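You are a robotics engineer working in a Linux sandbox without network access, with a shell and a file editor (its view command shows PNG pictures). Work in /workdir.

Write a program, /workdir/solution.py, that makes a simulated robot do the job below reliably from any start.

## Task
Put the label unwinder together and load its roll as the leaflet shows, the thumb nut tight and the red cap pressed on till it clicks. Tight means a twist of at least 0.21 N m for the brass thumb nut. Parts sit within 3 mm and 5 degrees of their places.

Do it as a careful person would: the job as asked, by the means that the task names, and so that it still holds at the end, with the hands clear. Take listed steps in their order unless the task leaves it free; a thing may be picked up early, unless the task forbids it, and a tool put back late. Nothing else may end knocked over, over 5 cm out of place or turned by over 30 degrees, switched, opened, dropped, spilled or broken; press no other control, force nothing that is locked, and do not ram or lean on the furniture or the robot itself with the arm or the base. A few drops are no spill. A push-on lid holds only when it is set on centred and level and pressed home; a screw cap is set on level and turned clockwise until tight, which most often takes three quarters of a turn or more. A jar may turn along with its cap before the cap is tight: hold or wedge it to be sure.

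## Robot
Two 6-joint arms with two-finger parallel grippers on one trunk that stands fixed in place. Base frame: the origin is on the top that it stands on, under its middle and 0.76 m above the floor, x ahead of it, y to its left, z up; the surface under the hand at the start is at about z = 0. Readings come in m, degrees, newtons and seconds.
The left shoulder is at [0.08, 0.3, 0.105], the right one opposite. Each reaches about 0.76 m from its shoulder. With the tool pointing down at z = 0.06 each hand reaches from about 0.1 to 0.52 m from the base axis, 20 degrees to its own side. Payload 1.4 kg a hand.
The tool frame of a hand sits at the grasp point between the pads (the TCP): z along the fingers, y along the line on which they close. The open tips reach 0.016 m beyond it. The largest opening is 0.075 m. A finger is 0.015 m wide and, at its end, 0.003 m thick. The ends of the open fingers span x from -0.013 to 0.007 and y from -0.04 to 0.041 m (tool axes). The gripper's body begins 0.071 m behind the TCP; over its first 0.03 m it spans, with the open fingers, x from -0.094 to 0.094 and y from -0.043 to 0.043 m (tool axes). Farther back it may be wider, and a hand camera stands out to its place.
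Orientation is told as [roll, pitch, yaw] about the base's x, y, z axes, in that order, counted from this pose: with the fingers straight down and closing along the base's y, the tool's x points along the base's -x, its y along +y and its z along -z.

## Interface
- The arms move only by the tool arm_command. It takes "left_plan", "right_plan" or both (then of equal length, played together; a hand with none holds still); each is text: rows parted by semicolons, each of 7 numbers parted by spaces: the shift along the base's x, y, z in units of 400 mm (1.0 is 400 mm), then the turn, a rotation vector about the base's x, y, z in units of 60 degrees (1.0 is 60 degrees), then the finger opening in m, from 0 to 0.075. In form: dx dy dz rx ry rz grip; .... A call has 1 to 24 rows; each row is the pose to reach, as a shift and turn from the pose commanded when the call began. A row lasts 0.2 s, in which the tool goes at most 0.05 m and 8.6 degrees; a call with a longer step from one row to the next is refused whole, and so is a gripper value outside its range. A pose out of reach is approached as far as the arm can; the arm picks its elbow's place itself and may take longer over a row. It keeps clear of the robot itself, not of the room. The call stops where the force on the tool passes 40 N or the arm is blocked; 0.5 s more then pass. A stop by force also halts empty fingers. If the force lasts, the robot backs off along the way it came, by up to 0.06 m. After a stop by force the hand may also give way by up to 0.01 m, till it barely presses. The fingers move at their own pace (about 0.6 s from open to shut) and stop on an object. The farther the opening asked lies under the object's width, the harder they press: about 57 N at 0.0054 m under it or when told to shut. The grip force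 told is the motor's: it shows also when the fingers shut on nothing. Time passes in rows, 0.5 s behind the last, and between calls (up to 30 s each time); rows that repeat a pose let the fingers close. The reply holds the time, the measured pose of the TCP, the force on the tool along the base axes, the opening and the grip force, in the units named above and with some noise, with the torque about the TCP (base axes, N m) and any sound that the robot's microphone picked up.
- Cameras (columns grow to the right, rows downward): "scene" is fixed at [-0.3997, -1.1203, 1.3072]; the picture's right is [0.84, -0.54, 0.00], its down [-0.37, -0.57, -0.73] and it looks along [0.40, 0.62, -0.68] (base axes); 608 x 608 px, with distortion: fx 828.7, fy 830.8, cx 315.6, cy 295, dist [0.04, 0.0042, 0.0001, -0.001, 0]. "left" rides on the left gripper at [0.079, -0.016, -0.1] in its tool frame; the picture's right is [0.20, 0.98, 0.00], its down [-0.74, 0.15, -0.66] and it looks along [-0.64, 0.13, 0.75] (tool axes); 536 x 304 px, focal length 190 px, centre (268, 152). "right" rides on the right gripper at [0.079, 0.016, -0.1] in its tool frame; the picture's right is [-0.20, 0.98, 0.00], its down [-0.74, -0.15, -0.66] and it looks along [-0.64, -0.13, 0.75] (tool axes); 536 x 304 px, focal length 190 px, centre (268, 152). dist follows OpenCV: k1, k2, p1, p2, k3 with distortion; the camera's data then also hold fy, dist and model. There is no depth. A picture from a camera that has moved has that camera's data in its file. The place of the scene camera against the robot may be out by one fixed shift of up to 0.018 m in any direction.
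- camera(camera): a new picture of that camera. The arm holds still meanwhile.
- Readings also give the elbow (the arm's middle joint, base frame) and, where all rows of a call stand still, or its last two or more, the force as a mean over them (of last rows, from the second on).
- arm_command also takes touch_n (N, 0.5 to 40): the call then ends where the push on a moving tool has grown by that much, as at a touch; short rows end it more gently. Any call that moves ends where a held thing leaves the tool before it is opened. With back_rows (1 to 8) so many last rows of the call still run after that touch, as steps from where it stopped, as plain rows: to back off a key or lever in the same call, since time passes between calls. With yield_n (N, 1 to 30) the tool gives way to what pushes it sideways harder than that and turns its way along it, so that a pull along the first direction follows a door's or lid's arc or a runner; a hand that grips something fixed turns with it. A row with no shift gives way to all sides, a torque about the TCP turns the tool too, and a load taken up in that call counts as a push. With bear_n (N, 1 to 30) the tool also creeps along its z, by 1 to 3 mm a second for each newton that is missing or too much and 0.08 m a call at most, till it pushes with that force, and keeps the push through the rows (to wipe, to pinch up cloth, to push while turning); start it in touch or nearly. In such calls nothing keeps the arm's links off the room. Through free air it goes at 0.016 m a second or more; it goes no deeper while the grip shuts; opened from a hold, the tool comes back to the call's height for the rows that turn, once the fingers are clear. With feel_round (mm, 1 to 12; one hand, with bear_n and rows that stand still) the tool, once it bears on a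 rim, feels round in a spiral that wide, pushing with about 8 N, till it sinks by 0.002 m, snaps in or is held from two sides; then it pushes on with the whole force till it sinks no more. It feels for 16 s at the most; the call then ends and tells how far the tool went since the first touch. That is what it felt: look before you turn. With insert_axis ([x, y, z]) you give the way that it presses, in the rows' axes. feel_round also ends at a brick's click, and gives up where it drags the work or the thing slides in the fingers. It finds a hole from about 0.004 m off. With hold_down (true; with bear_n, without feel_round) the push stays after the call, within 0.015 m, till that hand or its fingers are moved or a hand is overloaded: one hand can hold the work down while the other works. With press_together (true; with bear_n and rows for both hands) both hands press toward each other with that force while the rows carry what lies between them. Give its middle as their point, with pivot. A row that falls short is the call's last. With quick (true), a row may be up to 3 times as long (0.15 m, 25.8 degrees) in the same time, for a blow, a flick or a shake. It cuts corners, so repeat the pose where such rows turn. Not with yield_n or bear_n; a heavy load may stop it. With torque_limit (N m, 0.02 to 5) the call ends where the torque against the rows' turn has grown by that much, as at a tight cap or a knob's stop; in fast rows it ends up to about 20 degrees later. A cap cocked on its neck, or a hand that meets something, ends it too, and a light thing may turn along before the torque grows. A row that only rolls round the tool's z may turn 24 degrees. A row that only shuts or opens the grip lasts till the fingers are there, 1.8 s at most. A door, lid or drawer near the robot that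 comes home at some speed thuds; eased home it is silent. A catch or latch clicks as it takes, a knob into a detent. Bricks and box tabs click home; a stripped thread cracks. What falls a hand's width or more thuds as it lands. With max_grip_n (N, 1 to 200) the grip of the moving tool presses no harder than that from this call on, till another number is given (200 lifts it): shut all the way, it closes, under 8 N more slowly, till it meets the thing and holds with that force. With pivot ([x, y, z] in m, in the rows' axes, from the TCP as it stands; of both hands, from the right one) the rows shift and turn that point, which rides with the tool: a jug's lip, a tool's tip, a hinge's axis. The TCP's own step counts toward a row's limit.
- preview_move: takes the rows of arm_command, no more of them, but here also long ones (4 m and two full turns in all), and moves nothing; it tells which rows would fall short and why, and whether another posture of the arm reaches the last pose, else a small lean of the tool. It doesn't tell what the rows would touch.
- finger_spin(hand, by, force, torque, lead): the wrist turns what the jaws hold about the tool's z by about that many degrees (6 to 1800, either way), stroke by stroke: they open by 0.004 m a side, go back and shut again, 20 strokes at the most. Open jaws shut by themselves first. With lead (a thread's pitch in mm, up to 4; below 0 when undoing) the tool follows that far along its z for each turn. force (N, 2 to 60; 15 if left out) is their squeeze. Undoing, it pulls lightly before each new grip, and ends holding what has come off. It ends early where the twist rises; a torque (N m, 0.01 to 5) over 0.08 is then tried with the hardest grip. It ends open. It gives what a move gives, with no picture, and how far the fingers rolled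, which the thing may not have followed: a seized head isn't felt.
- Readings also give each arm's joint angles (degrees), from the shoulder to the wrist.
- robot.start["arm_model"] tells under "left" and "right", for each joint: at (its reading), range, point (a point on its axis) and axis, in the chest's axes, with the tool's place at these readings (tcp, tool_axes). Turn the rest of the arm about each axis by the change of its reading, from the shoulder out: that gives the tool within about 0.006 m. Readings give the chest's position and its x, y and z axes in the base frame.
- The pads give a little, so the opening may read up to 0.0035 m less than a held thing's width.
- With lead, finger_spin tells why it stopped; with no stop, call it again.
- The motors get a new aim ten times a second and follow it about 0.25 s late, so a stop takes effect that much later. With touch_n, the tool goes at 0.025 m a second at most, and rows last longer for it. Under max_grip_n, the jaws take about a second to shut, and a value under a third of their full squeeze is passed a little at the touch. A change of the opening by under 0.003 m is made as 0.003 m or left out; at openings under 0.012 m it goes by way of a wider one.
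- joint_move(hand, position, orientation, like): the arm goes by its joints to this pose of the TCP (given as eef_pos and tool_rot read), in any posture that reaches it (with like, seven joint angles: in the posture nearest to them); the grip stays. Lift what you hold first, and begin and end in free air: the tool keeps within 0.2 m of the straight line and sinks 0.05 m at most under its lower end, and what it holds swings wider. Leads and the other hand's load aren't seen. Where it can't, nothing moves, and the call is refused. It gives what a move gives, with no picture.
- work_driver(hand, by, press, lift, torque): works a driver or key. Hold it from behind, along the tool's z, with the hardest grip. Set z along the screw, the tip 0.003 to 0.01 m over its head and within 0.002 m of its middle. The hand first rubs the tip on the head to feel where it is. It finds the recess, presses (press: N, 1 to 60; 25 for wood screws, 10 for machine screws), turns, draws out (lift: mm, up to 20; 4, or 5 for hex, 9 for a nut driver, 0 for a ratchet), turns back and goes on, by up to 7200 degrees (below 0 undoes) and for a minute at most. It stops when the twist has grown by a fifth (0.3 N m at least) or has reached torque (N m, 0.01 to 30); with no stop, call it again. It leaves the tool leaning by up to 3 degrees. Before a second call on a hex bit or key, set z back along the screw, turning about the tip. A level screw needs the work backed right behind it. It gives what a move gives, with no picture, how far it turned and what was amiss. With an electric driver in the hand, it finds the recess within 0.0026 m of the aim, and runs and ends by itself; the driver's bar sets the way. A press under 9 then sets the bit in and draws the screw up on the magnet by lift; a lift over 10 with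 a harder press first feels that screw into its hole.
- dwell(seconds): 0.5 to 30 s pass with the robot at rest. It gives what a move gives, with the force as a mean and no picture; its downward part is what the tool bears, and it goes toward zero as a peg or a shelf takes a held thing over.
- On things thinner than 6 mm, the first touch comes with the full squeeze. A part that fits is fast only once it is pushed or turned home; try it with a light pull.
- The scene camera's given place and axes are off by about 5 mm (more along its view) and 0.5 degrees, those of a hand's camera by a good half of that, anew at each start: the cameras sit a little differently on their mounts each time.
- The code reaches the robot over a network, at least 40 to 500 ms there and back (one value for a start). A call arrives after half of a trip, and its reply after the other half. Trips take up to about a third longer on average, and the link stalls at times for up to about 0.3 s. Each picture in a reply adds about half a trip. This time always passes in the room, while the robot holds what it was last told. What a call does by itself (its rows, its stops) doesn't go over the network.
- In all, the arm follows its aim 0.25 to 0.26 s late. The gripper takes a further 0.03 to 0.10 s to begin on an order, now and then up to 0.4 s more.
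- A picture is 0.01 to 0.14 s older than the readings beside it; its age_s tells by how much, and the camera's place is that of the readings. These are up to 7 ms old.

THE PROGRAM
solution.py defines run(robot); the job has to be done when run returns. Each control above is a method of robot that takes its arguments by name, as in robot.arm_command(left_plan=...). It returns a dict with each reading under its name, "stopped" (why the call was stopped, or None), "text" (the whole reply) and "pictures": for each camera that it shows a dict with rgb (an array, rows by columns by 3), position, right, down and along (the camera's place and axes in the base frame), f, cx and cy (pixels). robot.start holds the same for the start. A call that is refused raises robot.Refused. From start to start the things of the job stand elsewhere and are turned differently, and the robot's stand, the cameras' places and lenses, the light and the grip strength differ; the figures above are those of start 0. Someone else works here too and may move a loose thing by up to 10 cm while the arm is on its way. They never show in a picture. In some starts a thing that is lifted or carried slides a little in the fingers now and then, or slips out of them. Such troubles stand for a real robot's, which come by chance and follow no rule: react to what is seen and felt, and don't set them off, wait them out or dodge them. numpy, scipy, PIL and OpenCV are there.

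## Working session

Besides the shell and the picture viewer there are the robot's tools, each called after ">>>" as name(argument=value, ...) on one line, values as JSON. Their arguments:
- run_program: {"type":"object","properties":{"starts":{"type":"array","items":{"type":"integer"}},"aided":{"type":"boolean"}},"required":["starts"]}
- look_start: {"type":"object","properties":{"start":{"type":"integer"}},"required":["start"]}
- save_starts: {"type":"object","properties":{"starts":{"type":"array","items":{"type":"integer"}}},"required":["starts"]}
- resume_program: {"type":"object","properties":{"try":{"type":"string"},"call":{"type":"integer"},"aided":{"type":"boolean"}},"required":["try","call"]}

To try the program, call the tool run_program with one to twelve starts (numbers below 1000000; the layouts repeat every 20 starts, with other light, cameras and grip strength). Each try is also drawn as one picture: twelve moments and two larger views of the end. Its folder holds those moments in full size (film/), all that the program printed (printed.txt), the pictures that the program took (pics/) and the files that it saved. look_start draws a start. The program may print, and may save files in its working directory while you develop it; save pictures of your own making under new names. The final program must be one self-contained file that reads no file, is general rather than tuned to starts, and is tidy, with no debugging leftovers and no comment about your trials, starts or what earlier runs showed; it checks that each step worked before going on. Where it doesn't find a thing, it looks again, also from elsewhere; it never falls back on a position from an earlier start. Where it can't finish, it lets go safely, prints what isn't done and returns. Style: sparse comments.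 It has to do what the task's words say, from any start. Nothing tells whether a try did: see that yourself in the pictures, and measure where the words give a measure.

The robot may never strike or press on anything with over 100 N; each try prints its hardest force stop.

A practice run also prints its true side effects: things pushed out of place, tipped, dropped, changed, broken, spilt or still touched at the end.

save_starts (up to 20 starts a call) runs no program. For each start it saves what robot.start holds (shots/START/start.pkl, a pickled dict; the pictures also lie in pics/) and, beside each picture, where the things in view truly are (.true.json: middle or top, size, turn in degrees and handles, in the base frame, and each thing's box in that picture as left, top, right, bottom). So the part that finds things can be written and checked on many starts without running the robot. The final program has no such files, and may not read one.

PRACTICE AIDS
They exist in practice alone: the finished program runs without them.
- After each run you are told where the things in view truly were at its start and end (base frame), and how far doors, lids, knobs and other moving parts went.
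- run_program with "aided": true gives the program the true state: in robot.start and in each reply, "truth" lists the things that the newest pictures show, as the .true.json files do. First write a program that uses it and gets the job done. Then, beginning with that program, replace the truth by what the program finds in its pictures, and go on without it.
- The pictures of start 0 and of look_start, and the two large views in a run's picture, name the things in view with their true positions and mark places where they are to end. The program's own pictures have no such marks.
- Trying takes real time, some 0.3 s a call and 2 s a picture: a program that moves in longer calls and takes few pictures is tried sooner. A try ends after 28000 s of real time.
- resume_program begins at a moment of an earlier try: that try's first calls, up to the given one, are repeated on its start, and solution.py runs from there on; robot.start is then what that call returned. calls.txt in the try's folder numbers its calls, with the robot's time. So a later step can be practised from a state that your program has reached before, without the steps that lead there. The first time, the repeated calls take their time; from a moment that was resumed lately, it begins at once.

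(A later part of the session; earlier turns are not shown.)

```bash
cd /workdir/dev; sed -n 1,330p f_run.py
```

```text
GRIP_POINT = np.array([-1, 0, 8]) * MM
BODY_PROFILE = np.array([(-45, -220), (-45, -101), (-94, -101), (-94, -64), (65, -64), (104, -110), (45, -150),
                         (45, -220)])
BODY = np.array([[x, y, z] for start, end in zip(BODY_PROFILE, BODY_PROFILE[1:]) for y in np.linspace(-60, 60, 13)
                 for x, z in np.linspace(start, end, int(np.hypot(*(end - start)) / 10) + 2)]) * MM
FINGER_SKIN = np.array([a + share * (b - a) for a in FINGER for b in FINGER for share in (0, 0.25, 0.5)])
LEANS = np.arange(0, 26, 5) * DEG
SWIVELS = np.array([0, 20, -20, 40, -40, 50, -50, 65, -65, 80, -80]) * DEG
CARRY_GRIP_N = 30
TIGHT_NM = 0.32


def clearance(points, things):
    """The least distance of the points from the things, counting all that is under them as taken."""
    least = np.inf
    for thing in things:
        local = apply(inverse(thing.pose()), points)
        for axis, radius, _, high in thing.solids:
            sideways = np.linalg.norm(local[:, :2] - axis, axis=1) - radius
            least = min(least, np.maximum(sideways, local[:, 2] - high).min())
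    return least


def gripping(point, yaw, lean):
    axes = tool_axes(yaw, lean)
    return frame(point - axes @ GRIP_POINT, axes)


def grasp_pose(part, spot, yaw, lean):
    """The tool's pose when it holds the part upright on the spot."""
    lowest = part.grip_bottom + 1.5 * MM + 8 * MM * np.cos(lean) + 6 * MM * np.sin(lean)
    return gripping(spot + max(lowest, part.height - 26 * MM) * UP, yaw, lean)


def turning_grasps(part, bearing, turns):
    """Grasps of a part that lies on its side or upside down, each with the lean that turns it towards upright."""
    axis, least, ways = part.pose()[:3, 2], 11.5 * MM, []
    if axis[2] < -0.7:
        ways = [(part.spot() + least * UP, bearing + swivel, sense) for swivel in SWIVELS for sense in (1, -1)]
    for top in [] if ways else [axis, -axis][:1 + part.reversible]:
        point = part.middle() + top * (max(least, part.height - least) - part.height / 2)
        point[2], yaw = max(point[2], part.spot()[2] + least), np.arctan2(top[1], top[0])
        ways += [(point, yaw, 1), (point, yaw + np.pi, -1)]
    for turn in turns:
        for low in np.arange(-34, -10, 4) * DEG if turn else LEANS:
            for point, yaw, sense in ways:
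                first, second = (low, low + turn * DEG)[::sense]
                yield gripping(point, yaw, first), second


def placing(part, hold, spot, yaw, lean):
    """The tool's pose at which the part, so held, or else a fingertip comes down on the spot."""
    pose = part.resting(spot, tool_axes(yaw, lean) @ hold[:3, :3]) @ inverse(hold)
    return raised(pose, max(0.0, spot[2] + 15 * MM - pose[2, 3]))


def wide(part):
    return min(part.width + 0.022, Hand.OPEN)


class Job:
    def __init__(self, robot):
        self.robot, self.belief = robot, Belief()
        self.right, self.left = (Hand(robot, self.belief, side) for side in ("right", "left"))
        self.scene = Scene(self.belief)
        self.studied, self.attempt, self.tight = [], 0, False

    def other(self, hand):
        return self.left if hand is self.right else self.right

    def park(self, hand):
        if gap(hand.pose(), hand.rest)[0] > 0.03:
            hand.travel(hand.rest)

    def travel(self, hand, goal):
        self.park(self.other(hand))
        hand.travel(goal)

    def look(self, hand, *wanted):
        return self.scene.update(hand.shoot(), wanted)

    @staticmethod
    def expect(thing, seen, must_show=True):
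        if thing.lost or (must_show and thing not in seen):
            thing.seen_by.clear()
            raise Setback(f"the {thing.name} is not where it was")

    # Finding things

    def viewpoints(self, hand, position):
        radius, bearing = hand.chain.polar(position)
        for back, aside in [(0.09, 0), (0.06, 0.04), (0.06, -0.04), (0.14, 0), (0.02, 0)]:
            near = np.clip(radius - back, 0.12, 0.36)
            pose = hand.vantage(near, bearing + aside / radius, swivel=-np.arctan2(aside, max(radius - near, 0) + 0.03))
            if gap(pose, hand.pose())[0] > 0.03:
                yield pose

    def search_poses(self, hand, thing):
        """Round the thing's last place, then where it is usually kept, then all over."""
        if thing.anchor is not None:
            yield from self.viewpoints(hand, thing.position())
        bearings = (-60, -35, -10, 15, 45, 70) if hand is self.right else (0, -25, -50, -75)
        usual = -20 if thing is not self.scene.base else 45 if hand is self.right else -60
        for radius, lean in [(0.17, 6), (0.12, -4), (0.28, 8)]:
            for bearing in sorted(bearings, key=lambda bearing: abs(bearing - usual)):
                yield hand.vantage(radius, bearing * DEG, lean * DEG)

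    def sight(self, hand, thing):
        """Sees the thing where it was seen before from another place, searching for it if need be."""
        search = self.search_poses(hand, thing)
        nearby = None if thing.lost else self.viewpoints(hand, thing.position())
        if not hand.held:
            hand.grip = Hand.OPEN
        for _ in range(40):
            pose = None if thing.lost else next(nearby, None)
            if pose is None:
                thing.lost, pose = True, next(search, None)
            if pose is None:
                break
            self.travel(hand, pose)
            if thing in self.look(hand, *(self.scene.missing_beside(thing) or [thing])):
                if thing.confirmed(hand):
                    return True
                nearby = self.viewpoints(hand, thing.position())
        return False

    def locate(self, hand, thing):
        if not (self.sight(hand, thing) or self.sight(self.other(hand), thing)):
            thing.may_have_fallen = True
            raise Setback(f"the {thing.name} was not found")

    def study(self, hand, thing, height):
        """Looks at a thing from several sides, which calibrates the arm around it."""
        if (hand, thing) in self.studied:
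            return
        for back, swivel, lean in [(0.01, 0, 12), (0, 50, 8), (0, -50, 8), (0.09, 0, 27), (0.03, 0, 5)]:
            radius, bearing = hand.chain.polar(thing.position())
            poses = (hand.polar_pose(max(radius - back - closer, 0.13), bearing, height, lean * DEG, swivel * DEG)
                     for closer in np.arange(0, 0.3, 0.02))
            pose = next(filter(hand.reaches, poses), None)
            if pose is not None:
                self.travel(hand, pose)
                if thing not in self.look(hand):
                    self.locate(hand, thing)
        self.studied.append((hand, thing))

    def inspect(self, hand, part):
        """Looks closely from several sides at what may be a fallen part. Returns whether it is."""
        spot, middle, shots = part.spot(), part.middle(), []
        bearing, hand.grip, part.lost = hand.chain.polar(middle)[1], Hand.OPEN, True
        for swivel, lean in [(-70, 0), (0, 25), (70, 0), (0, 0)]:
            poses = (frame(middle + rise * UP, tool_axes(bearing, (lean + more) * DEG) @ rot(UP * swivel * DEG))
                     for rise in (0.06, 0.09, 0.13) for more in (0, 10, 20))
            pose = next((pose for pose in poses if self.room(hand, part, pose, Hand.OPEN) > 8 * MM and hand.reaches(pose)),
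                        None)
            if pose is not None:
                self.travel(hand, pose)
                shots.append(hand.shoot())
                self.scene.update(shots[-1])
        leaning = [rot(heading(angle) * min(20 * DEG, 8 * MM / part.radius)) for angle in np.arange(6) * np.pi / 3]
        return self.scene.examine(shots, part, [(spot, part.attitudes(2.5 * MM) + leaning)])

    def recover(self, part):
        """Searches for a part that may lie any way up. Returns whether it was found."""
        scene, last, dismissed = self.scene, part.position(), []
        for hand in sorted((self.right, self.left), key=lambda hand: hand.chain.polar(last)[0]):
            hand.grip, shots = Hand.OPEN, []
            part.lose(last)
            for pose in self.search_poses(hand, part):
                self.travel(hand, pose)
                shots.append(hand.shoot())
                scene.update(shots[-1])
                guesses = [(part.spot(pose), [pose[:3, :3]]) for pose in scene.candidates(shots[-1], part, fallen=True)
                           if all(level_gap(part.spot(pose), spot) > 0.015 for spot in dismissed)]
                if scene.examine(shots, part, guesses):
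                    dismissed.append(part.spot())
                    nearest = self.hands_for(part.spot())[0]
                    if self.inspect(nearest, part):
                        part.seen_by.add(nearest.side)
                        return True
        return False

    def survey(self, tray):
        """Finds the base and the parts in a tray, all of which a hand has to keep clear of."""
        scene, hand = self.scene, self.left if tray is self.scene.flanges else self.right
        if not scene.base.confirmed():
            self.locate(self.right, scene.base)
        self.study(self.right, scene.base, 0.15)
        for part in tray:
            if part.home is None:
                if not part.confirmed():
                    self.locate(hand, part)
                part.home = part.position()
        if hand is self.left and not any(studier is hand for studier, _ in self.studied):
            self.study(hand, scene.blue, 0.11)

    # Planning

    def room(self, hand, part, pose, opening):
        """How far the hand at this pose keeps from the things, the top, the trays' rims and the leaflet's side."""
        scene, finger = self.scene, FINGER_SKIN + [0, opening / 2, 0]
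        points, place = apply(pose, np.vstack([BODY, finger, finger * [1, -1, 1]])), apply(pose, GRIP_POINT)
        body, homes = points[:len(BODY)], np.array([other.home for other in scene.parts if other.home is not None])
        beside = [thing for thing in scene.known() if thing is not part and thing.parent is not hand
                  and (thing is scene.base or level_gap(thing.position(), place) > 5 * MM)]
        over_tray = level_gap(body[:, None], homes).min(axis=1) < 0.085
        gaps = [clearance(points, beside), scene.base.gap_to_plate(points).min() + 5 * MM,
                (body[:, 2] - TRAY_RIM * over_tray).min()]
        if level_gap(place, homes).min() > 0.085:
            foot = max(LEAFLET_X, place[0] + 0.02, apply(scene.base.pose(), Base.corners)[:, 0].max())
            gaps.append((foot + LEAFLET_SLOPE * body[:, 2] - body[:, 0]).min())
        return min(gaps)

    def free(self, hand, part, pose):
        """Whether the hand can come down to this pose round the part."""
        path = [above(pose, rise) for rise in (0, 0.025, 0.06, leeway(pose))]
        return all(self.room(hand, part, step, wide(part)) > 3 * MM for step in path) and all(map(hand.reaches, path))

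    def yaws(self, hand, part, spot, lean, rises=(0, 0.06)):
        """The yaws at which the hand can hold the part there and at these heights above, the roomiest first."""
        base, bearing, swivels, rated = self.scene.base, hand.chain.polar(spot)[1], list(SWIVELS), []
        if 0 < base.distance(spot) < part.radius + 0.02:
            along_plate = (np.arctan2(*base.pose()[1::-1, 0]) - bearing) % (np.pi / 2)
            swivels += [along_plate, along_plate - np.pi / 2]
        for swivel in swivels:
            pose = grasp_pose(part, spot, bearing + swivel, lean)
            room = self.room(hand, part, pose, wide(part))
            if room > 3 * MM:
                rated.append((abs(swivel) * 0.003 - min(room, 0.012), bearing + swivel, pose))
        for _, yaw, pose in sorted(rated, key=lambda option: option[0]):
            if all(hand.reaches(raised(pose, rise)) for rise in rises):
                yield yaw

    def seat_yaws(self, hand, part, lean):
        seat = part.seat
        rises = (0, seat.peg[2] + 0.015 - seat.release)
        return self.yaws(hand, part, self.scene.base.at(seat.peg, seat.release), lean, rises)

    def choose(self, yaws, purpose):
        """The best of the yaws, or a clearly different one if that has been tried in vain."""
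        distinct = []
        for yaw in yaws:
            if all(abs(yaw - other) > 27 * DEG for other in distinct):
                distinct.append(yaw)
        if not distinct:
            raise Setback(f"no hand pose {purpose}")
        return distinct[self.attempt // 2 % len(distinct)]

    @staticmethod
    def workable(leans, yaws):
        """The leans for which there are yaws, also if the part turns a little between the pads."""
        return (lean for lean in leans if all(next(yaws(lean + more * DEG), None) is not None for more in (-2, 0, 2)))

    def leans_at(self, hand, part, spot, leans=LEANS):
        return self.workable(leans, lambda lean: self.yaws(hand, part, spot, lean))

    def seat_leans(self, part):
        return {hand: list(self.workable(leans, lambda lean: self.seat_yaws(hand, part, lean)))
                for hand, leans in ((self.right, LEANS), (self.left, LEANS[:-1]))}

    def hands_for(self, position):
        """The hands that can work there clear of the other one, the nearer first."""
        hands = [hand for hand in (self.right, self.left) if level_gap(self.other(hand).rest[:3, 3], position) > 0.19]
        return sorted(hands, key=lambda hand: hand.chain.polar(position)[0])

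    def plan(self, part, spot, seat_leans):
        """The hand and the lean with which the part can be both picked up there and fitted, or None."""
        return next(((hand, lean) for hand in self.hands_for(spot)
                     for lean in self.leans_at(hand, part, spot, seat_leans[hand])), None)

    def free_spots(self, hand, part, middle=0.0):
        """Places on the bare top to either side of that y, the plainest first."""
        scene = self.scene
        spots = np.array([[x, middle + y, 0] for x in np.arange(0.16, 0.33, 0.02) for y in np.arange(-0.12, 0.11, 0.02)])
        free = scene.base.distance(spots) > part.radius + 0.03
        for other in scene.parts:
            if other.home is not None:
                free &= level_gap(spots, other.home) > part.radius + 0.11
            if other is not part and other.parent is None and not other.lost:
                free &= level_gap(spots, other.position()) > part.radius + other.radius + 0.03
        spots = spots[free]
        if not len(spots):
            return []
        self.travel(hand, next(self.viewpoints(hand, spots.mean(axis=0))))
        cost = busyness(hand.shoot(), spots, part.radius + 0.015) + 0.3 * level_gap(spots, spots.mean(axis=0))
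        debug('spots', len(spots), spots[cost.argmin()], float(cost.min()))
        return list(spots[np.argsort(cost)])

    # Handling

    def upright_grasp(self, hand, part, lean):
        yaw = self.choose(self.yaws(hand, part, part.foot(), lean), f"to take the {part.name}")
        return grasp_pose(part, part.foot(), yaw, lean)

    def grasp(self, hand, part, pose):
        on_part, hand.grip = inverse(part.pose()) @ pose, wide(part)
        self.travel(hand, above(pose, leeway(pose)))
        for rise in (0.025, 0.016):
            self.expect(part, self.look(hand), must_show=rise > 0.02 and part.parent is None and part.upright())
            hand.go(above(part.pose() @ on_part, rise), step=0.01)
        if not hand.sink(hand.pose()[2, 3] - (part.pose() @ on_part)[2, 3] - 2 * MM):
            raise Setback(f"the fingers did not get down round the {part.name}")
        hand.go(part.pose() @ on_part)
        self.look(hand)
        debug('grasp', hand, part, part.pose() @ on_part)
        part.may_have_fallen = True
        hand.set_grip(0, max_grip_n=CARRY_GRIP_N)
        if abs(hand.opening + 1 * MM - part.width) > 3 * MM:
            raise Setback(f"the fingers did not close on the {part.name}")
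        local = inverse(hand.pose()) @ part.pose()
        upright = unit(local[:3, 2] * [1, 0, 1])
        axes = np.c_[np.cross([0, 1, 0], upright), [0, 1, 0], upright]
        part.put(frame(local[:3, 3] * [1, 0, 1], axes), np.array([1.5, 0.5, 1.5]) * MM, 0.6 * DEG, parent=hand)
        hand.held = part
        self.scene.track_held(hand.shoot(), part)
        debug('held', hand, part)

    def pick(self, hand, part, pose):
        part.taken_from = part.spot()
        self.grasp(hand, part, pose)
        if hand.follow([above(hand.pose(), rise) for rise in (0.025, leeway(pose))], 0.013):
            raise Setback(f"the {part.name} could not be lifted")
        self.scene.track_held(hand.shoot(), part)
        debug('held', hand, part)

    def holding(self, hand, position, yaw):
        """The tool's pose that has the held part upright at the position."""
        return frame(position, rot(UP * yaw)) @ inverse(hand.held.local(self.belief.mean))
```

```bash
cd /workdir/dev; sed -n 330,630p f_run.py
```

```text
        return frame(position, rot(UP * yaw)) @ inverse(hand.held.local(self.belief.mean))

    def let_go(self, hand):
        part, hand.held = hand.held, None
        hand.set_grip(wide(part))

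    def back_off(self, hand):
        """Lets go of what is not carried and goes straight up, clear of spindle and post."""
        if not hand.held and hand.grip == 0:
            hand.set_grip(hand.opening + 0.02)
        missing = hand.height() - hand.pose()[2, 3]
        if missing > 5 * MM:
            hand.follow([above(hand.pose(), missing)], 0.02)

    def set_down(self, hand, spot, yaw, lean):
        def goal():
            return placing(part, part.local(self.belief.mean), spot, yaw, lean)

        part = hand.held
        self.travel(hand, above(goal(), leeway(goal())))
        self.scene.track_held(hand.shoot(), part)
        hand.go(above(goal(), 0.022), step=0.013)
        hand.sink(0.024)
        spot = part.spot() * [1, 1, 0] + spot[2] * UP
        self.let_go(hand)
        part.put(frame(spot), np.array([4, 4, 2]) * MM)
        hand.rise(0.02)
        self.back_off(hand)

    def stand(self, hand, spot):
        part = hand.held
        yaw = self.choose(self.yaws(hand, part, spot, hand.lean()), f"to set the {part.name} down")
        self.set_down(hand, spot, yaw, hand.lean())
        part.may_have_fallen = False

    def relay(self, part, seat_leans):
        """Sets the part down where a hand that can fit it is able to take it."""
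        hand = self.hands_for(part.spot())[0]
        leans = list(self.leans_at(hand, part, part.foot()))
        for middle in (0.0, -0.22) if leans and any(seat_leans.values()) else ():
            for spot in self.free_spots(hand, part, middle):
                lean = next(self.leans_at(hand, part, spot, leans), None) if hand in self.hands_for(spot) else None
                plan = lean is not None and self.plan(part, spot, seat_leans)
                if plan:
                    self.pick(hand, part, self.upright_grasp(hand, part, lean))
                    self.stand(hand, spot)
                    return self.locate(plan[0], part)
        raise Setback(f"no hand can bring the {part.name} to its place")

    def turn_over(self, part, turns):
        """Turns a fallen part a quarter towards upright, or else lays it where there is room for that."""
        scene, hand = self.scene, self.hands_for(part.spot())[0]
        spots = self.free_spots(hand, part, (scene.base.position()[1] + hand.chain.root[1]) / 2)
        spots += self.free_spots(hand, part, hand.chain.root[1]) if len(spots) < 25 else []
        bays = ((spot, hand.chain.polar(spot)[1] + swivel * DEG) for spot in spots for swivel in (60, -60, 75, -75, 30, -30))
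        bays = list(islice((bay for bay in bays if all(self.free(hand, part, gripping(bay[0] + 0.012 * UP, bay[1], lean))
                                                       for lean in (-30 * DEG, 48 * DEG))), 6))
        for pose, lean in turning_grasps(part, hand.chain.polar(part.spot())[1], turns):
            hold = inverse(pose) @ part.pose()
            for spot, yaw in bays if self.free(hand, part, pose) else ():
                if self.free(hand, part, placing(part, hold, spot, yaw, lean)):
                    debug('turn', hand.side, np.arctan2(-pose[2, 0], -pose[2, 2]) / DEG, lean / DEG, spot, (yaw - hand.chain.polar(spot)[1]) / DEG)
                    self.pick(hand, part, pose)
                    return self.set_down(hand, spot, yaw, lean)
        raise Setback(f"the {part.name} cannot be turned upright")

    def fetch(self, part):
        scene = self.scene
        self.survey(scene.flanges if part in scene.flanges else scene.small_parts)
        for count in range(6):
            if not (part.may_have_fallen and self.recover(part)):
                self.locate(self.hands_for(part.position())[0], part)
            if part.upright():
                break
            self.turn_over(part, (0,) if count == 0 and self.attempt % 3 == 2 else (90, 82, 76, 0))
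        else:
            raise Setback(f"the {part.name} does not stay upright")
        part.may_have_fallen, seat_leans = False, self.seat_leans(part)
        if not self.plan(part, part.foot(), seat_leans):
            self.relay(part, seat_leans)
        plan = self.plan(part, part.foot(), seat_leans)
        debug('plan', part.name, plan and (plan[0].side, round(plan[1] / DEG)))
        if not plan:
            raise Setback(f"no hand can bring the {part.name} to its place")
        hand, lean = plan
        self.study(hand, scene.base, 0.15)
        for thing in (scene.base, part):
            if not thing.confirmed(hand):
                self.locate(hand, thing)
        self.pick(hand, part, self.upright_grasp(hand, part, lean))

    # Fitting

    def aim(self, hand):
        """Brings the held part just over the rim that it has to pass."""
        scene, part = self.scene, hand.held
        base, seat = scene.base, part.seat
        if not base.confirmed(hand):
            self.locate(hand, base)
        yaws = list(self.seat_yaws(hand, part, hand.lean()))
        if not yaws:
            self.put_aside(hand)
        yaw = self.choose(yaws, f"to fit the {part.name}")
        self.travel(hand, self.holding(hand, base.at(seat.peg, seat.peg[2] + 0.025), yaw))
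        for count, height in enumerate([seat.peg[2] + 0.012, seat.rim + 0.007] + [seat.rim + 0.004] * 4):
            shot = hand.shoot()
            self.expect(base, scene.update(shot), must_show=count == 0)
            scene.track_held(shot, part)
            debug('aim', hand, part, base.at(seat.peg, seat.rim))
            if count > 1 and level_gap(part.position(), base.at(seat.peg, 0)) < 0.7 * MM:
                break
            hand.follow([self.holding(hand, base.at(seat.peg, height), yaw)], step=0.01)

    def lower(self, hand):
        """Slides the held part down its peg, feeling for the way where it sticks."""
        part = hand.held
        base, seat = self.scene.base, part.seat
        for spiral in (4, 6):
            if not hand.sink(part.position()[2] - seat.release):
                if part.position()[2] > seat.release + 3 * MM:
                    hand.press(5, 2, feel_round=spiral)
                hand.press(1, 12)
            self.scene.track_held(hand.shoot(), part)
            debug('low', hand, part, base.at(seat.peg, seat.release))
            if level_gap(part.position(), base.at(seat.peg, 0)) > 4.5 * MM:
                break
            if part.position()[2] < seat.release + 3 * MM:
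                return
        raise Setback(f"the {part.name} did not go on")

    def press_cap(self, hand):
        hand.set_grip(0, max_grip_n=48)
        for force in (10, 16, 22, 27, 30):
            if not self.clicked():
                hand.press(force, 12)
        hand.press(1, 20)

    def clicked(self):
        return any(sound in hand.sounds for hand in (self.right, self.left) for sound in ("snap", "click"))

    def height_of(self, hand, part):
        """How high the part sits on its peg, as seen from here or from elsewhere. None if it is not on it."""
        scene = self.scene
        poses = self.viewpoints(hand, scene.base.at(part.seat.peg, 0))
        while True:
            shot = hand.shoot()
            height = scene.height_on_peg(shot, part) if scene.base in scene.update(shot, [scene.base]) else None
            pose = next(poses, None) if height is None else None
            if pose is None:
                break
            self.back_off(hand)
            self.travel(hand, pose)
        if height is None:
            part.lose(scene.base.at(part.seat.peg, 0))
        return height

    def fit_held(self, hand):
        part = hand.held
        self.lower(hand)
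        if part is self.scene.cap:
            self.press_cap(hand)
        height = part.position()[2]
        self.let_go(hand)
        self.scene.mount(part, height)
        self.back_off(hand)

    def nut_poses(self, hand):
        """The hand's pose on the nut as a function of its swivel, and how far it can swivel either way."""
        nut, base = self.scene.nut, self.scene.base
        bearing = hand.chain.polar(base.at(SPINDLE, 0))[1]
        for span in np.array([90, 70, 50, 30]) * DEG:
            for lean in LEANS[:4]:
                def pose(swivel, rise=0.0):
                    return grasp_pose(nut, base.at(SPINDLE, nut.seat.rest + rise), bearing + swivel, lean)

                if all(hand.reaches(pose(swivel)) for swivel in (-span, 0, span)) and hand.reaches(pose(0, 0.02)):
                    debug('nut', span / DEG, lean / DEG)
                    return pose, span
        raise Setback("the thumb nut cannot be turned from here")

    def screw_down(self, hand):
        """Turns the nut on stroke by stroke, since the wrist's range is small."""
        nut, (pose, span) = self.scene.nut, self.nut_poses(hand)
        idle_twists = []

        def swing(end, rise=0.0, **options):
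            start = rotvec(hand.pose()[:3, :3] @ pose(0)[:3, :3].T)[2]
            shares = np.linspace(0, 1, int(abs(end - start) / (7.6 * DEG)) + 2)[1:]
            return hand.follow([pose(start + share * (end - start), share * rise) for share in shares], **options)

        def take_hold(swivel, force):
            hand.set_grip(nut.width + 0.014)
            swing(swivel)
            self.expect(self.scene.base, self.look(hand), must_show=False)
            hand.go(pose(swivel), 1 * MM)
            hand.set_grip(0, max_grip_n=force)
            if abs(hand.opening + 1 * MM - nut.width) > 3 * MM:
                raise Setback("the fingers did not close on the thumb nut")

        hand.grip = wide(nut)
        self.travel(hand, pose(0, 0.04))
        self.expect(self.scene.base, self.look(hand))
        hand.go(pose(0), step=0.01)
        for _ in range(int(8 * np.pi / span)):
            take_hold(span, 25)
            if not swing(-span, -1.5 * MM, torque_limit=0.15):
                idle_twists.append(hand.twist())
                continue
            take_hold(span / 2, 200)
            friction = np.clip(np.median(idle_twists or [0.08]), 0.04, 0.2)
            debug('idle', np.array(idle_twists))
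            if self.tighten(hand, TIGHT_NM + friction):
                self.back_off(hand)
                return
        raise Setback("the thumb nut did not come tight")

    def tighten(self, hand, reading):
        for _ in range(20):
            hand.follow([about(self.scene.base.at(SPINDLE, 0), -2.5 * DEG * UP) @ hand.pose()])
            if hand.twist() > reading:
                return True
        return False

    def install(self, part):
        """Takes the part from wherever it is now one go further to its place, and checks it there."""
        scene = self.scene
        if part.lost and part.taken_from is not None and level_gap(part.position(), scene.base.at(part.seat.peg, 0)) < 0.03:
            self.locate(self.right, scene.base)
            self.height_of(self.right, part)
        if part.parent is None:
            self.fetch(part)
        if part.parent is scene.base:
            hand = self.right
            self.locate(hand, scene.base)
        else:
            hand = part.parent
            self.right.sounds = self.left.sounds = ""
            self.aim(hand)
            self.fit_held(hand)
        for _ in range(3):
            height = self.height_of(hand, part)
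            if height is None:
                raise Setback(f"the {part.name} does not show on its peg")
            debug('height', part.name, height * 1e3)
            seated = height < part.seat.rest + 4 * MM
            if seated and (self.tight if part is scene.nut else part is not scene.cap or self.clicked()):
                return scene.settle(part)
            if part is scene.nut and height < part.seat.release + 3 * MM:
                self.screw_down(hand)
                self.tight = True
            else:
                lean = next(self.leans_at(hand, part, part.foot()), LEANS[1])
                self.grasp(hand, part, self.upright_grasp(hand, part, lean))
                self.fit_held(hand)
        raise Setback(f"the {part.name} does not sit in its place")

    def put_aside(self, hand):
        """Sets the held part down where it was taken from, or else on the bare top."""
        def first_reached(spots):
            return next((spot for spot in spots if list(self.yaws(hand, part, spot, hand.lean()))), None)

        part = hand.held
        spot = first_reached([part.taken_from])
        spot = first_reached(self.free_spots(hand, part)) if spot is None else spot
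        self.stand(hand, part.home if spot is None else spot)

    def attempt_to(self, action, *arguments):
        """Runs the action. After a setback it backs the hands off and returns False."""
        try:
            action(*arguments)
            return True
        except (Setback, self.robot.Refused) as trouble:
            print(f"Setback: {trouble}.")
        for hand in (self.right, self.left) * 2:
            with suppress(Setback, self.robot.Refused):
                self.back_off(hand)
        return False

    def run(self):
        for hand in (self.right, self.left):
            self.attempt_to(self.park, hand)
        to_do = list(self.scene.parts)
        while to_do and self.attempt < 10:
            if self.attempt_to(self.install, to_do[0]):
                checkpoint(self, to_do[0].name.split()[-2])
                to_do, self.attempt = to_do[1:], 0
            else:
                self.attempt += 1
        self.attempt = 0
        for hand in (self.right, self.left):
            for _ in range(3):
                if hand.held:
                    self.attempt_to(self.put_aside, hand)
            self.attempt_to(self.park, hand)
        print("Not done: " + ", ".join(part.name for part in to_do) + "." if to_do else "The unwinder is assembled.")


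def run(robot):
    Job(robot).run()
```

```bash
cd /workdir/dev; cat d_hand.py c_find.py
```

```text
def between(start, end, share):
    turn = rotvec(end[:3, :3] @ start[:3, :3].T)
    return frame(start[:3, 3] + share * (end[:3, 3] - start[:3, 3]), rot(share * turn) @ start[:3, :3])


def gap(start, end):
    """The distance and the angle between two poses."""
    return np.linalg.norm(end[:3, 3] - start[:3, 3]), np.linalg.norm(rotvec(end[:3, :3] @ start[:3, :3].T))


def level_gap(first, second):
    return np.linalg.norm((first - second)[..., :2], axis=-1)


def raised(pose, height):
    return frame(UP * height) @ pose


def above(pose, rise):
    """The pose on the way up from a tool pose; a steep lean is eased as it goes."""
    lean = np.arctan2(-pose[2, 0], -pose[2, 2])
    eased = (np.clip(lean, 0, 25 * DEG) - lean) * np.interp(rise, [0.025, 0.12], [0, 1])
    return raised(pose, rise) @ frame(axes=rot([0, -eased, 0]))


def leeway(pose):
    """How high above the pose the hand is free to turn and travel."""
    return 0.06 if gap(above(pose, 0.12), pose)[1] < 6 * DEG else 0.12


class Hand:
    """One arm. Poses given to it are true poses; it works out the readings that go with them."""

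    OPEN = 0.075
    HEIGHT = 0.15

    def __init__(self, robot, belief, side):
        self.robot, self.belief, self.side = robot, belief, side
        self.chain, self.errors = Chain(robot.start, side), ArmErrors(belief, side)
        self.grip, self.held, self.sounds = self.OPEN, None, ""
        self.rest = self.polar_pose(0.18, -50 * DEG if side == "right" else 0.0, 0.175, 9 * DEG)
        self.note(robot.start)

    def reading(self, name):
        return np.array(self.reply[f"{self.side}_{name}"], float)

    def note(self, reply):
        """Takes in a reply. Returns why the call was stopped, or None."""
        self.reply = reply
        self.angles, self.opening = self.reading("joint angles")[JOINTS] * DEG, float(self.reading("opening"))
        axes = Rotation.from_euler("xyz", self.reading("tool_rot"), degrees=True).as_matrix() @ tool_axes(0)
        self.posture = Posture(self.chain, self.angles, frame(self.reading("eef_pos"), axes))
        self.errors.moved_to(self.angles)
        self.sounds += f" {reply.get('heard') or ''}"
        if self.held and self.opening < self.held.width - 6 * MM:
            part, self.held = self.held, None
            part.lose(part.position())
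            raise Setback(f"the {part.name} slipped out of the fingers")
        return reply.get("stopped")

    def shoot(self):
        shot = Shot(self.robot.camera(camera=self.side)["pictures"][self.side], self)
        self.posture = shot.posture
        return shot

    def pose(self, x=None):
        return self.errors.tool(self.posture, self.belief.mean if x is None else x)

    def reading_for(self, goal):
        read = goal @ inverse(self.pose()) @ self.posture.read
        distance, angle = gap(self.posture.read, read)
        if distance > 0.01 or angle > 2 * DEG:
            for _ in range(2):
                posture = Posture(self.chain, self.chain.solve(read, 0.0)[0], read)
                read = goal @ inverse(self.errors.tool(posture, self.belief.mean)) @ read
        return read

    def reaches(self, goal):
        """Whether the joints allow the pose, with the gripper and its camera clear of the shoulder."""
        read = self.reading_for(goal)
        camera = (read @ self.errors.nominal_mount)[:3, 3] - self.chain.root
        radius, bearing = self.chain.polar(read[:3, 3])
        sideways, nearest = abs(read[:3, 1] @ heading(bearing)), np.interp(read[2, 3], [0.05, 0.14], [0.134, 0.105])
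        return (np.hypot(np.hypot(*camera[:2]), max(camera[2] - 0.105, 0)) > 0.096
                and radius > np.interp(sideways, [0.68, 0.87], [0.1, nearest])
                and self.chain.solve(read, 4 * DEG)[1])

    def lean(self):
        """The lean at which the held part is upright."""
        upright = self.held.local(self.belief.mean)[:3, 2]
        return np.arctan2(-upright[0], -upright[2])

    def height(self):
        """The height at which the hand and what it holds pass over spindle and post."""
        if not self.held:
            return self.HEIGHT
        ends = apply(self.held.local(self.belief.mean), [0 * UP, self.held.height * UP])
        return max(self.HEIGHT, 0.128 + ends[:, 2].max())

    def carrying_lean(self):
        return self.lean() if 0 < self.lean() < 36 * DEG else 0.0

    def command(self, reads, **options):
        now = self.posture.read
        rows = [np.r_[(read[:3, 3] - now[:3, 3]) / 0.4, rotvec(read[:3, :3] @ now[:3, :3].T) / (60 * DEG), self.grip]
                for read in reads]
        plan = "; ".join(" ".join(f"{value:.5f}" for value in row) for row in rows)
        return self.note(self.robot.arm_command(**{f"{self.side}_plan": plan}, **options))

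    def follow(self, goals, step=0.035, **options):
        """Goes through the poses in straight lines. Returns why it was stopped, or None."""
        corners, stopped = [self.reading_for(goal) for goal in goals], None
        while corners and not stopped:
            rows, last = [], self.posture.read
            while corners and len(rows) < 24:
                distance, angle = gap(last, corners[0])
                count = max(1, int(np.ceil(max(distance / step, angle / (8 * DEG)))))
                new = [between(last, corners[0], (i + 1) / count) for i in range(count)]
                if len(rows) + count <= 24:
                    last = corners.pop(0)
                rows = (rows + new)[:24]
            stopped = self.command(rows, **options)
        return stopped

    def go(self, goal, tolerance=2 * MM, **options):
        for _ in range(3):
            if self.follow([goal], **options):
                raise Setback(f"the {self.side} arm was stopped")
            distance, angle = gap(self.pose(), goal)
            if distance < tolerance and angle < 0.7 * DEG:
                break

    def rise(self, height, step=0.02):
        return self.follow([raised(self.pose(), height)], step)

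    def sink(self, depth):
        """Goes straight down. The soft arm falls behind where it meets something; then it returns False."""
        start, asked = self.pose()[2, 3], 0.0
        while start - self.pose()[2, 3] < depth - 0.7 * MM:
            sunk = start - self.pose()[2, 3]
            step = np.clip(depth - sunk, 1.5 * MM, 7.5 * MM)
            if asked - sunk > 6 * MM or self.rise(-step, 4 * MM):
                return False
            asked += step
        return True

    def press(self, force, rows, **options):
        down = (self.posture.read @ inverse(self.pose()))[:3, :3] @ -UP
        self.command([self.posture.read] * rows, bear_n=force, insert_axis=[float(v) for v in down], **options)

    def set_grip(self, opening, **options):
        self.grip = float(np.clip(opening, 0, self.OPEN))
        self.command([self.posture.read] * 4, **options)

    def twist(self):
        """The mean torque against a clockwise turn of the tool."""
        self.note(self.robot.dwell(seconds=1.0))
        return -self.reading("wrist_torque") @ self.posture.read[:3, 2]

    def polar_pose(self, radius, bearing, height, lean, swivel=0.0):
        return frame(self.chain.root + radius * heading(bearing) + height * UP, tool_axes(bearing + swivel, lean))

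    def aloft(self, radius, bearing):
        radius = np.clip(radius, 0.17, 0.46)
        if not self.held:
            return self.polar_pose(radius, bearing, 0.175, np.interp(radius, [0.2, 0.46], [9, 26]) * DEG)
        lean = max(self.carrying_lean(), np.interp(radius, [0.27, 0.46], [2, 22]) * DEG)
        return self.polar_pose(radius, bearing, self.height(), lean)

    def vantage(self, radius, bearing, least_lean=0.0, swivel=0.0):
        """A pose to look down from, clear of all that stands on the top."""
        radius, least_lean = np.clip(radius, 0.12, 0.36), self.carrying_lean() if self.held else least_lean
        poses = (self.polar_pose(radius, bearing, self.height(), least_lean + more * DEG, swivel)
                 for more in range(0, 30, 4))
        return next(filter(self.reaches, poses), self.aloft(radius, bearing))

    def route(self, goal):
        """Up, in towards the shoulder, round and out again."""
        start, high = self.pose(), self.height() - (0.008 if self.held else 0.015)
        (radius, bearing), (end_radius, end_bearing) = (self.chain.polar(pose[:3, 3]) for pose in (start, goal))
        if min(start[2, 3], goal[2, 3]) > high and gap(start, goal)[0] < 0.12:
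            return [goal]
        path = [self.aloft(radius, bearing)] if start[2, 3] < (high if self.held else 0.16) else []
        turn = end_bearing - bearing
        if abs(turn) > 20 * DEG:
            inner = min(max(radius, end_radius), 0.27)
            path += [self.aloft(inner, b) for b in np.linspace(bearing, end_bearing, int(abs(turn) / 0.4) + 2)]
        if goal[2, 3] < high:
            path.append(self.aloft(end_radius, end_bearing))
        return path + [goal]

    def travel(self, goal):
        stopped = self.follow(self.route(goal), 0.025 if self.held else 0.035)
        if stopped:
            raise Setback(f"the {self.side} arm was stopped on its way: {stopped}")
        distance, angle = gap(self.pose(), goal)
        if distance > 5 * MM or angle > 1.5 * DEG:
            self.follow([goal])


def ground_points(shot, height, step):
    """Where the sight lines of a grid of pixels meet a level plane."""
    camera = shot.camera(shot.hand.errors.belief.mean)
    columns, rows = np.meshgrid(np.arange(2, shot.rgb.shape[1] - 2, step), np.arange(2, shot.BODY_ROW, step))
    rays = np.c_[(np.c_[columns.ravel(), rows.ravel()] - shot.centre) / shot.focal, np.ones(columns.size)]
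    rays = rays @ camera[:3, :3].T
    rays = rays[unit(rays)[:, 2] < -0.3]
    return camera[:3, 3] + rays * (height - camera[2, 3]) / rays[:, 2:]


def spun(points, angles):
    """The points turned about z by each of the angles."""
    cos, sin = np.cos(angles)[:, None], np.sin(angles)[:, None]
    x, y, z = points.T
    return np.stack([cos * x - sin * y, sin * x + cos * y, z + 0 * cos], axis=-1).astype(np.float32)


def peaks(scores, places, apart, count):
    chosen, scores = [], scores.copy()
    while len(chosen) < count and len(scores) and scores.max() > 0:
        chosen.append(scores.argmax())
        scores[np.linalg.norm(places - places[chosen[-1]], axis=1) < apart] = 0
    return chosen


def open_view(shot):
    """A picture that is 1 where the room shows and 0 on the hand."""
    rows, columns = np.mgrid[0:shot.rgb.shape[0]:2, 0:shot.rgb.shape[1]:2] + 1.0
    rays = np.c_[(np.c_[columns.ravel(), rows.ravel()] - shot.centre) / shot.focal, np.ones(rows.size)]
    clear = shot.clear(rays * 0.3, shot.hand.errors.belief.mean).reshape(rows.shape)
    return cv2.resize(clear.astype(np.float32), shot.rgb.shape[1::-1], interpolation=cv2.INTER_NEAREST)


def plate_candidates(shot, count=4):
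    """Poses at which a bright rectangle of the plate's size stands out from the top."""
    to_camera = inverse(shot.camera(shot.hand.errors.belief.mean)).astype(np.float32)
    grey, view = cv2.GaussianBlur(np.log(shot.rgb.mean(axis=2) + 10), (0, 0), 1.5), open_view(shot)
    places = ground_points(shot, PLATE_TOP, 5)
    places = places[np.linalg.norm(places - inverse(to_camera)[:3, 3], axis=1) < 0.6].astype(np.float32)
    rim = np.array([[x, y, 0] for x in np.linspace(-0.8, 0.8, 6) for y in (-1, 1)]
                   + [[x, y, 0] for x in (-1, 1) for y in np.linspace(-0.7, 0.7, 4)]) * np.r_[PLATE_HALF, 0]
    outward = np.where(np.abs(rim) >= np.r_[PLATE_HALF, 1] - 1e-6, np.sign(rim), 0) * 9 * MM
    yaws, scores = np.arange(0, 180, 6) * DEG, []
    for inner, outer in zip(spun(rim - outward, yaws), spun(rim + outward, yaws)):
        inner, outer = (shot.pixels(apply(to_camera, places[:, None] + ring)) for ring in (inner, outer))
        seen = shot.sample(inner, view) * shot.sample(outer, view)
        step = np.clip((shot.sample(inner, grey) - shot.sample(outer, grey)) / 0.6, -1, 1)
        scores.append((np.where(seen > 0.5, step - 0.3, 0)).mean(axis=1))
    scores = np.array(scores)
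    return [frame(places[i] * [1, 1, 0], rot(UP * yaws[scores[:, i].argmax()]))
            for i in peaks(scores.max(axis=0), places, 0.04, count)]


def edge_tensor(shot):
    """Per pixel, how clearly an edge runs there, as the cosine and sine of twice its normal's angle."""
    smooth = cv2.GaussianBlur(np.log(shot.rgb + 25), (0, 0), 0.9)
    across, down = (cv2.Sobel(smooth, cv2.CV_32F, *order) / 8 for order in ((1, 0), (0, 1)))
    xx, yy, xy = (cv2.GaussianBlur(product.mean(axis=2), (0, 0), 0.6)
                  for product in (across * across, down * down, across * down))
    return np.dstack([xx - yy, 2 * xy]) / (xx + yy + 0.025 ** 2)[..., None]


def face_ring(part, steepness):
    """Points on the face that shows from this steeply along the axis, or else half way along the part."""
    inner = part.sections[1, 0] if len(part.sections) > 1 else part.bore * 1.15
    height = np.interp(steepness, [-0.35, 0.35], part.sections[0, 1:])
    return np.array([(part.radius + inner) / 2 * heading(angle) + height * UP for angle in np.arange(8) * np.pi / 4])


def template(part, eye):
    """Forty points on the edges that show from the eye, and as many a little further along these edges."""
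    points, tangents = part.outline(eye).arrays()[:2]
    seen = ~np.any([behind_cylinder(points, eye, axis, radius - 0.3 * MM, low + 0.2 * MM, high - 0.2 * MM)
                    for axis, radius, low, high in part.solids], axis=0)
    chosen = np.flatnonzero(seen)[np.linspace(0, seen.sum() - 1, 40).astype(int)]
    return points[chosen], (points + tangents * MM)[chosen]


def part_scores(shot, part, spots, attitudes):
    """How well the part's outline and colour show at each spot, for each attitude as seen from along x."""
    def project(batch, offsets):
        facing = np.arctan2(eye[1] - batch[:, 1], eye[0] - batch[:, 0])
        return shot.pixels(apply(to_camera, batch[:, None] + spun(offsets, facing)))

    def rate(batch, pose):
        local_eye = apply(inverse(pose), [np.median(level_gap(batch, eye)), 0, eye[2] - batch[0, 2]])
        steepness = unit(local_eye)[2]
        score, ring = np.zeros(len(batch)), project(batch, apply(pose, face_ring(part, steepness)))
        shows = shot.sample(ring, view) > 0.5
        colour = (shot.sample(ring) * shows[..., None]).sum(axis=1) / np.maximum(shows.sum(axis=1), 1)[:, None]
        likely = part.looks_right(colour, bleached=True) & (shows.sum(axis=1) >= 4)
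        if not likely.any():
            return score
        batch, colour = batch[likely], colour[likely]
        pixels, ahead = (project(batch, apply(pose, points)) for points in template(part, local_eye))
        u, v = np.moveaxis(unit(ahead - pixels), -1, 0)
        edges = shot.sample(pixels, tensor)
        match = (edges[..., 0] * (v * v - u * u) - edges[..., 1] * 2 * u * v) * shot.sample(pixels, view)
        score[likely] = match.mean(axis=1) * np.where(part.looks_right(colour), 1, 0.85)
        if abs(steepness) > 0.35:
            middle = shot.sample(project(batch, apply(pose, [part.height * (steepness > 0) * UP])))[:, 0]
            darkness = np.clip(2 * (1 - (middle.mean(axis=1) + 5) / (colour.mean(axis=1) + 5)), 0, 1)
            score[likely] *= 1 - 0.4 * (darkness if part.blind and steepness > 0 else 1 - darkness)
        return score

    camera = shot.camera(shot.hand.errors.belief.mean)
    to_camera, eye = inverse(camera).astype(np.float32), camera[:3, 3]
    view, tensor = open_view(shot), edge_tensor(shot)
    batches = np.array_split(spots.astype(np.float32), len(spots) // 8000 + 1)
    return np.array([np.concatenate([rate(batch, part.resting(np.zeros(3), axes)) for batch in batches])
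                     for axes in attitudes])


def facing(shot, spot):
    eye = shot.camera(shot.hand.errors.belief.mean)[:3, 3]
    return rot(UP * np.arctan2(*(eye - spot)[1::-1]))


def part_candidates(shot, part, spots, attitudes, count=3):
    """The poses at which the part shows best, each with a score."""
    if len(spots):
        scores = part_scores(shot, part, spots, attitudes)
        for i in peaks(scores.max(axis=0), spots, part.radius, count):
            yield scores[:, i].max(), part.resting(spots[i], facing(shot, spots[i]) @ attitudes[scores[:, i].argmax()])


def best_poses(shots, part, spot, attitudes):
    """For each attitude, the pose near the spot at which the part shows best in all pictures, with its score."""
    grid = np.moveaxis(np.mgrid[-7:8, -7:8, -6:7], 0, -1) * MM + spot
    spots, total = grid.reshape(-1, 3), 0.0
    for shot in shots:
        scores = part_scores(shot, part, spots, facing(shot, spot).T @ attitudes).reshape(-1, *grid.shape[:3])
        total = total + (scores + maximum_filter(scores, (1, 3, 3, 3))).reshape(len(attitudes), -1) / 2 / len(shots)
    return [(scores.max(), part.resting(spots[scores.argmax()], axes)) for scores, axes in zip(total, attitudes)]


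def posts_show(shot, pose):
    """How clearly the spindle and the post's foot stand out from a plate at this pose."""
    x = shot.hand.errors.belief.mean
    view, total = inverse(shot.camera(x)) @ pose, 0.0
    for axis, radius, heights in [(SPINDLE[:2], 4 * MM, (0.02, 0.05)), (POST[:2], 8 * MM, (0.016, 0.024))]:
        side = unit(np.cross(inverse(view)[:3, 3] - np.r_[axis, 0], UP)) * (radius + 4 * MM)
        points = apply(view, [[np.r_[axis, z] + k * side for k in (-1, 0, 1)] for z in np.linspace(*heights, 6)])
        grey = np.log(shot.sample(shot.pixels(points)).mean(axis=2) + 10)
        seen = shot.clear(points.reshape(-1, 3), x).reshape(-1, 3).all(axis=1)
        total += np.mean(np.clip(np.abs(grey[:, ::2] - grey[:, 1:2]).min(axis=1), 0, 0.3) * seen)
    return total


def busyness(shot, spots, radius):
    """How many edges show on the top round each of the spots; 1 where it cannot be seen."""
    disc = np.array([[x, y, 0] for x in np.linspace(-1, 1, 31) for y in np.linspace(-1, 1, 31) if np.hypot(x, y) <= 1])
    pixels = shot.pixels(apply(inverse(shot.camera(shot.hand.errors.belief.mean)), spots[:, None] + disc * radius))
    edges = np.linalg.norm(shot.sample(pixels, edge_tensor(shot)), axis=-1) > 0.6
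    shows = shot.sample(pixels, open_view(shot)) > 0.5
    return np.where(shows.mean(axis=1) > 0.6, (edges & shows).sum(axis=1) / (shows.sum(axis=1) + 1), 1.0)
```

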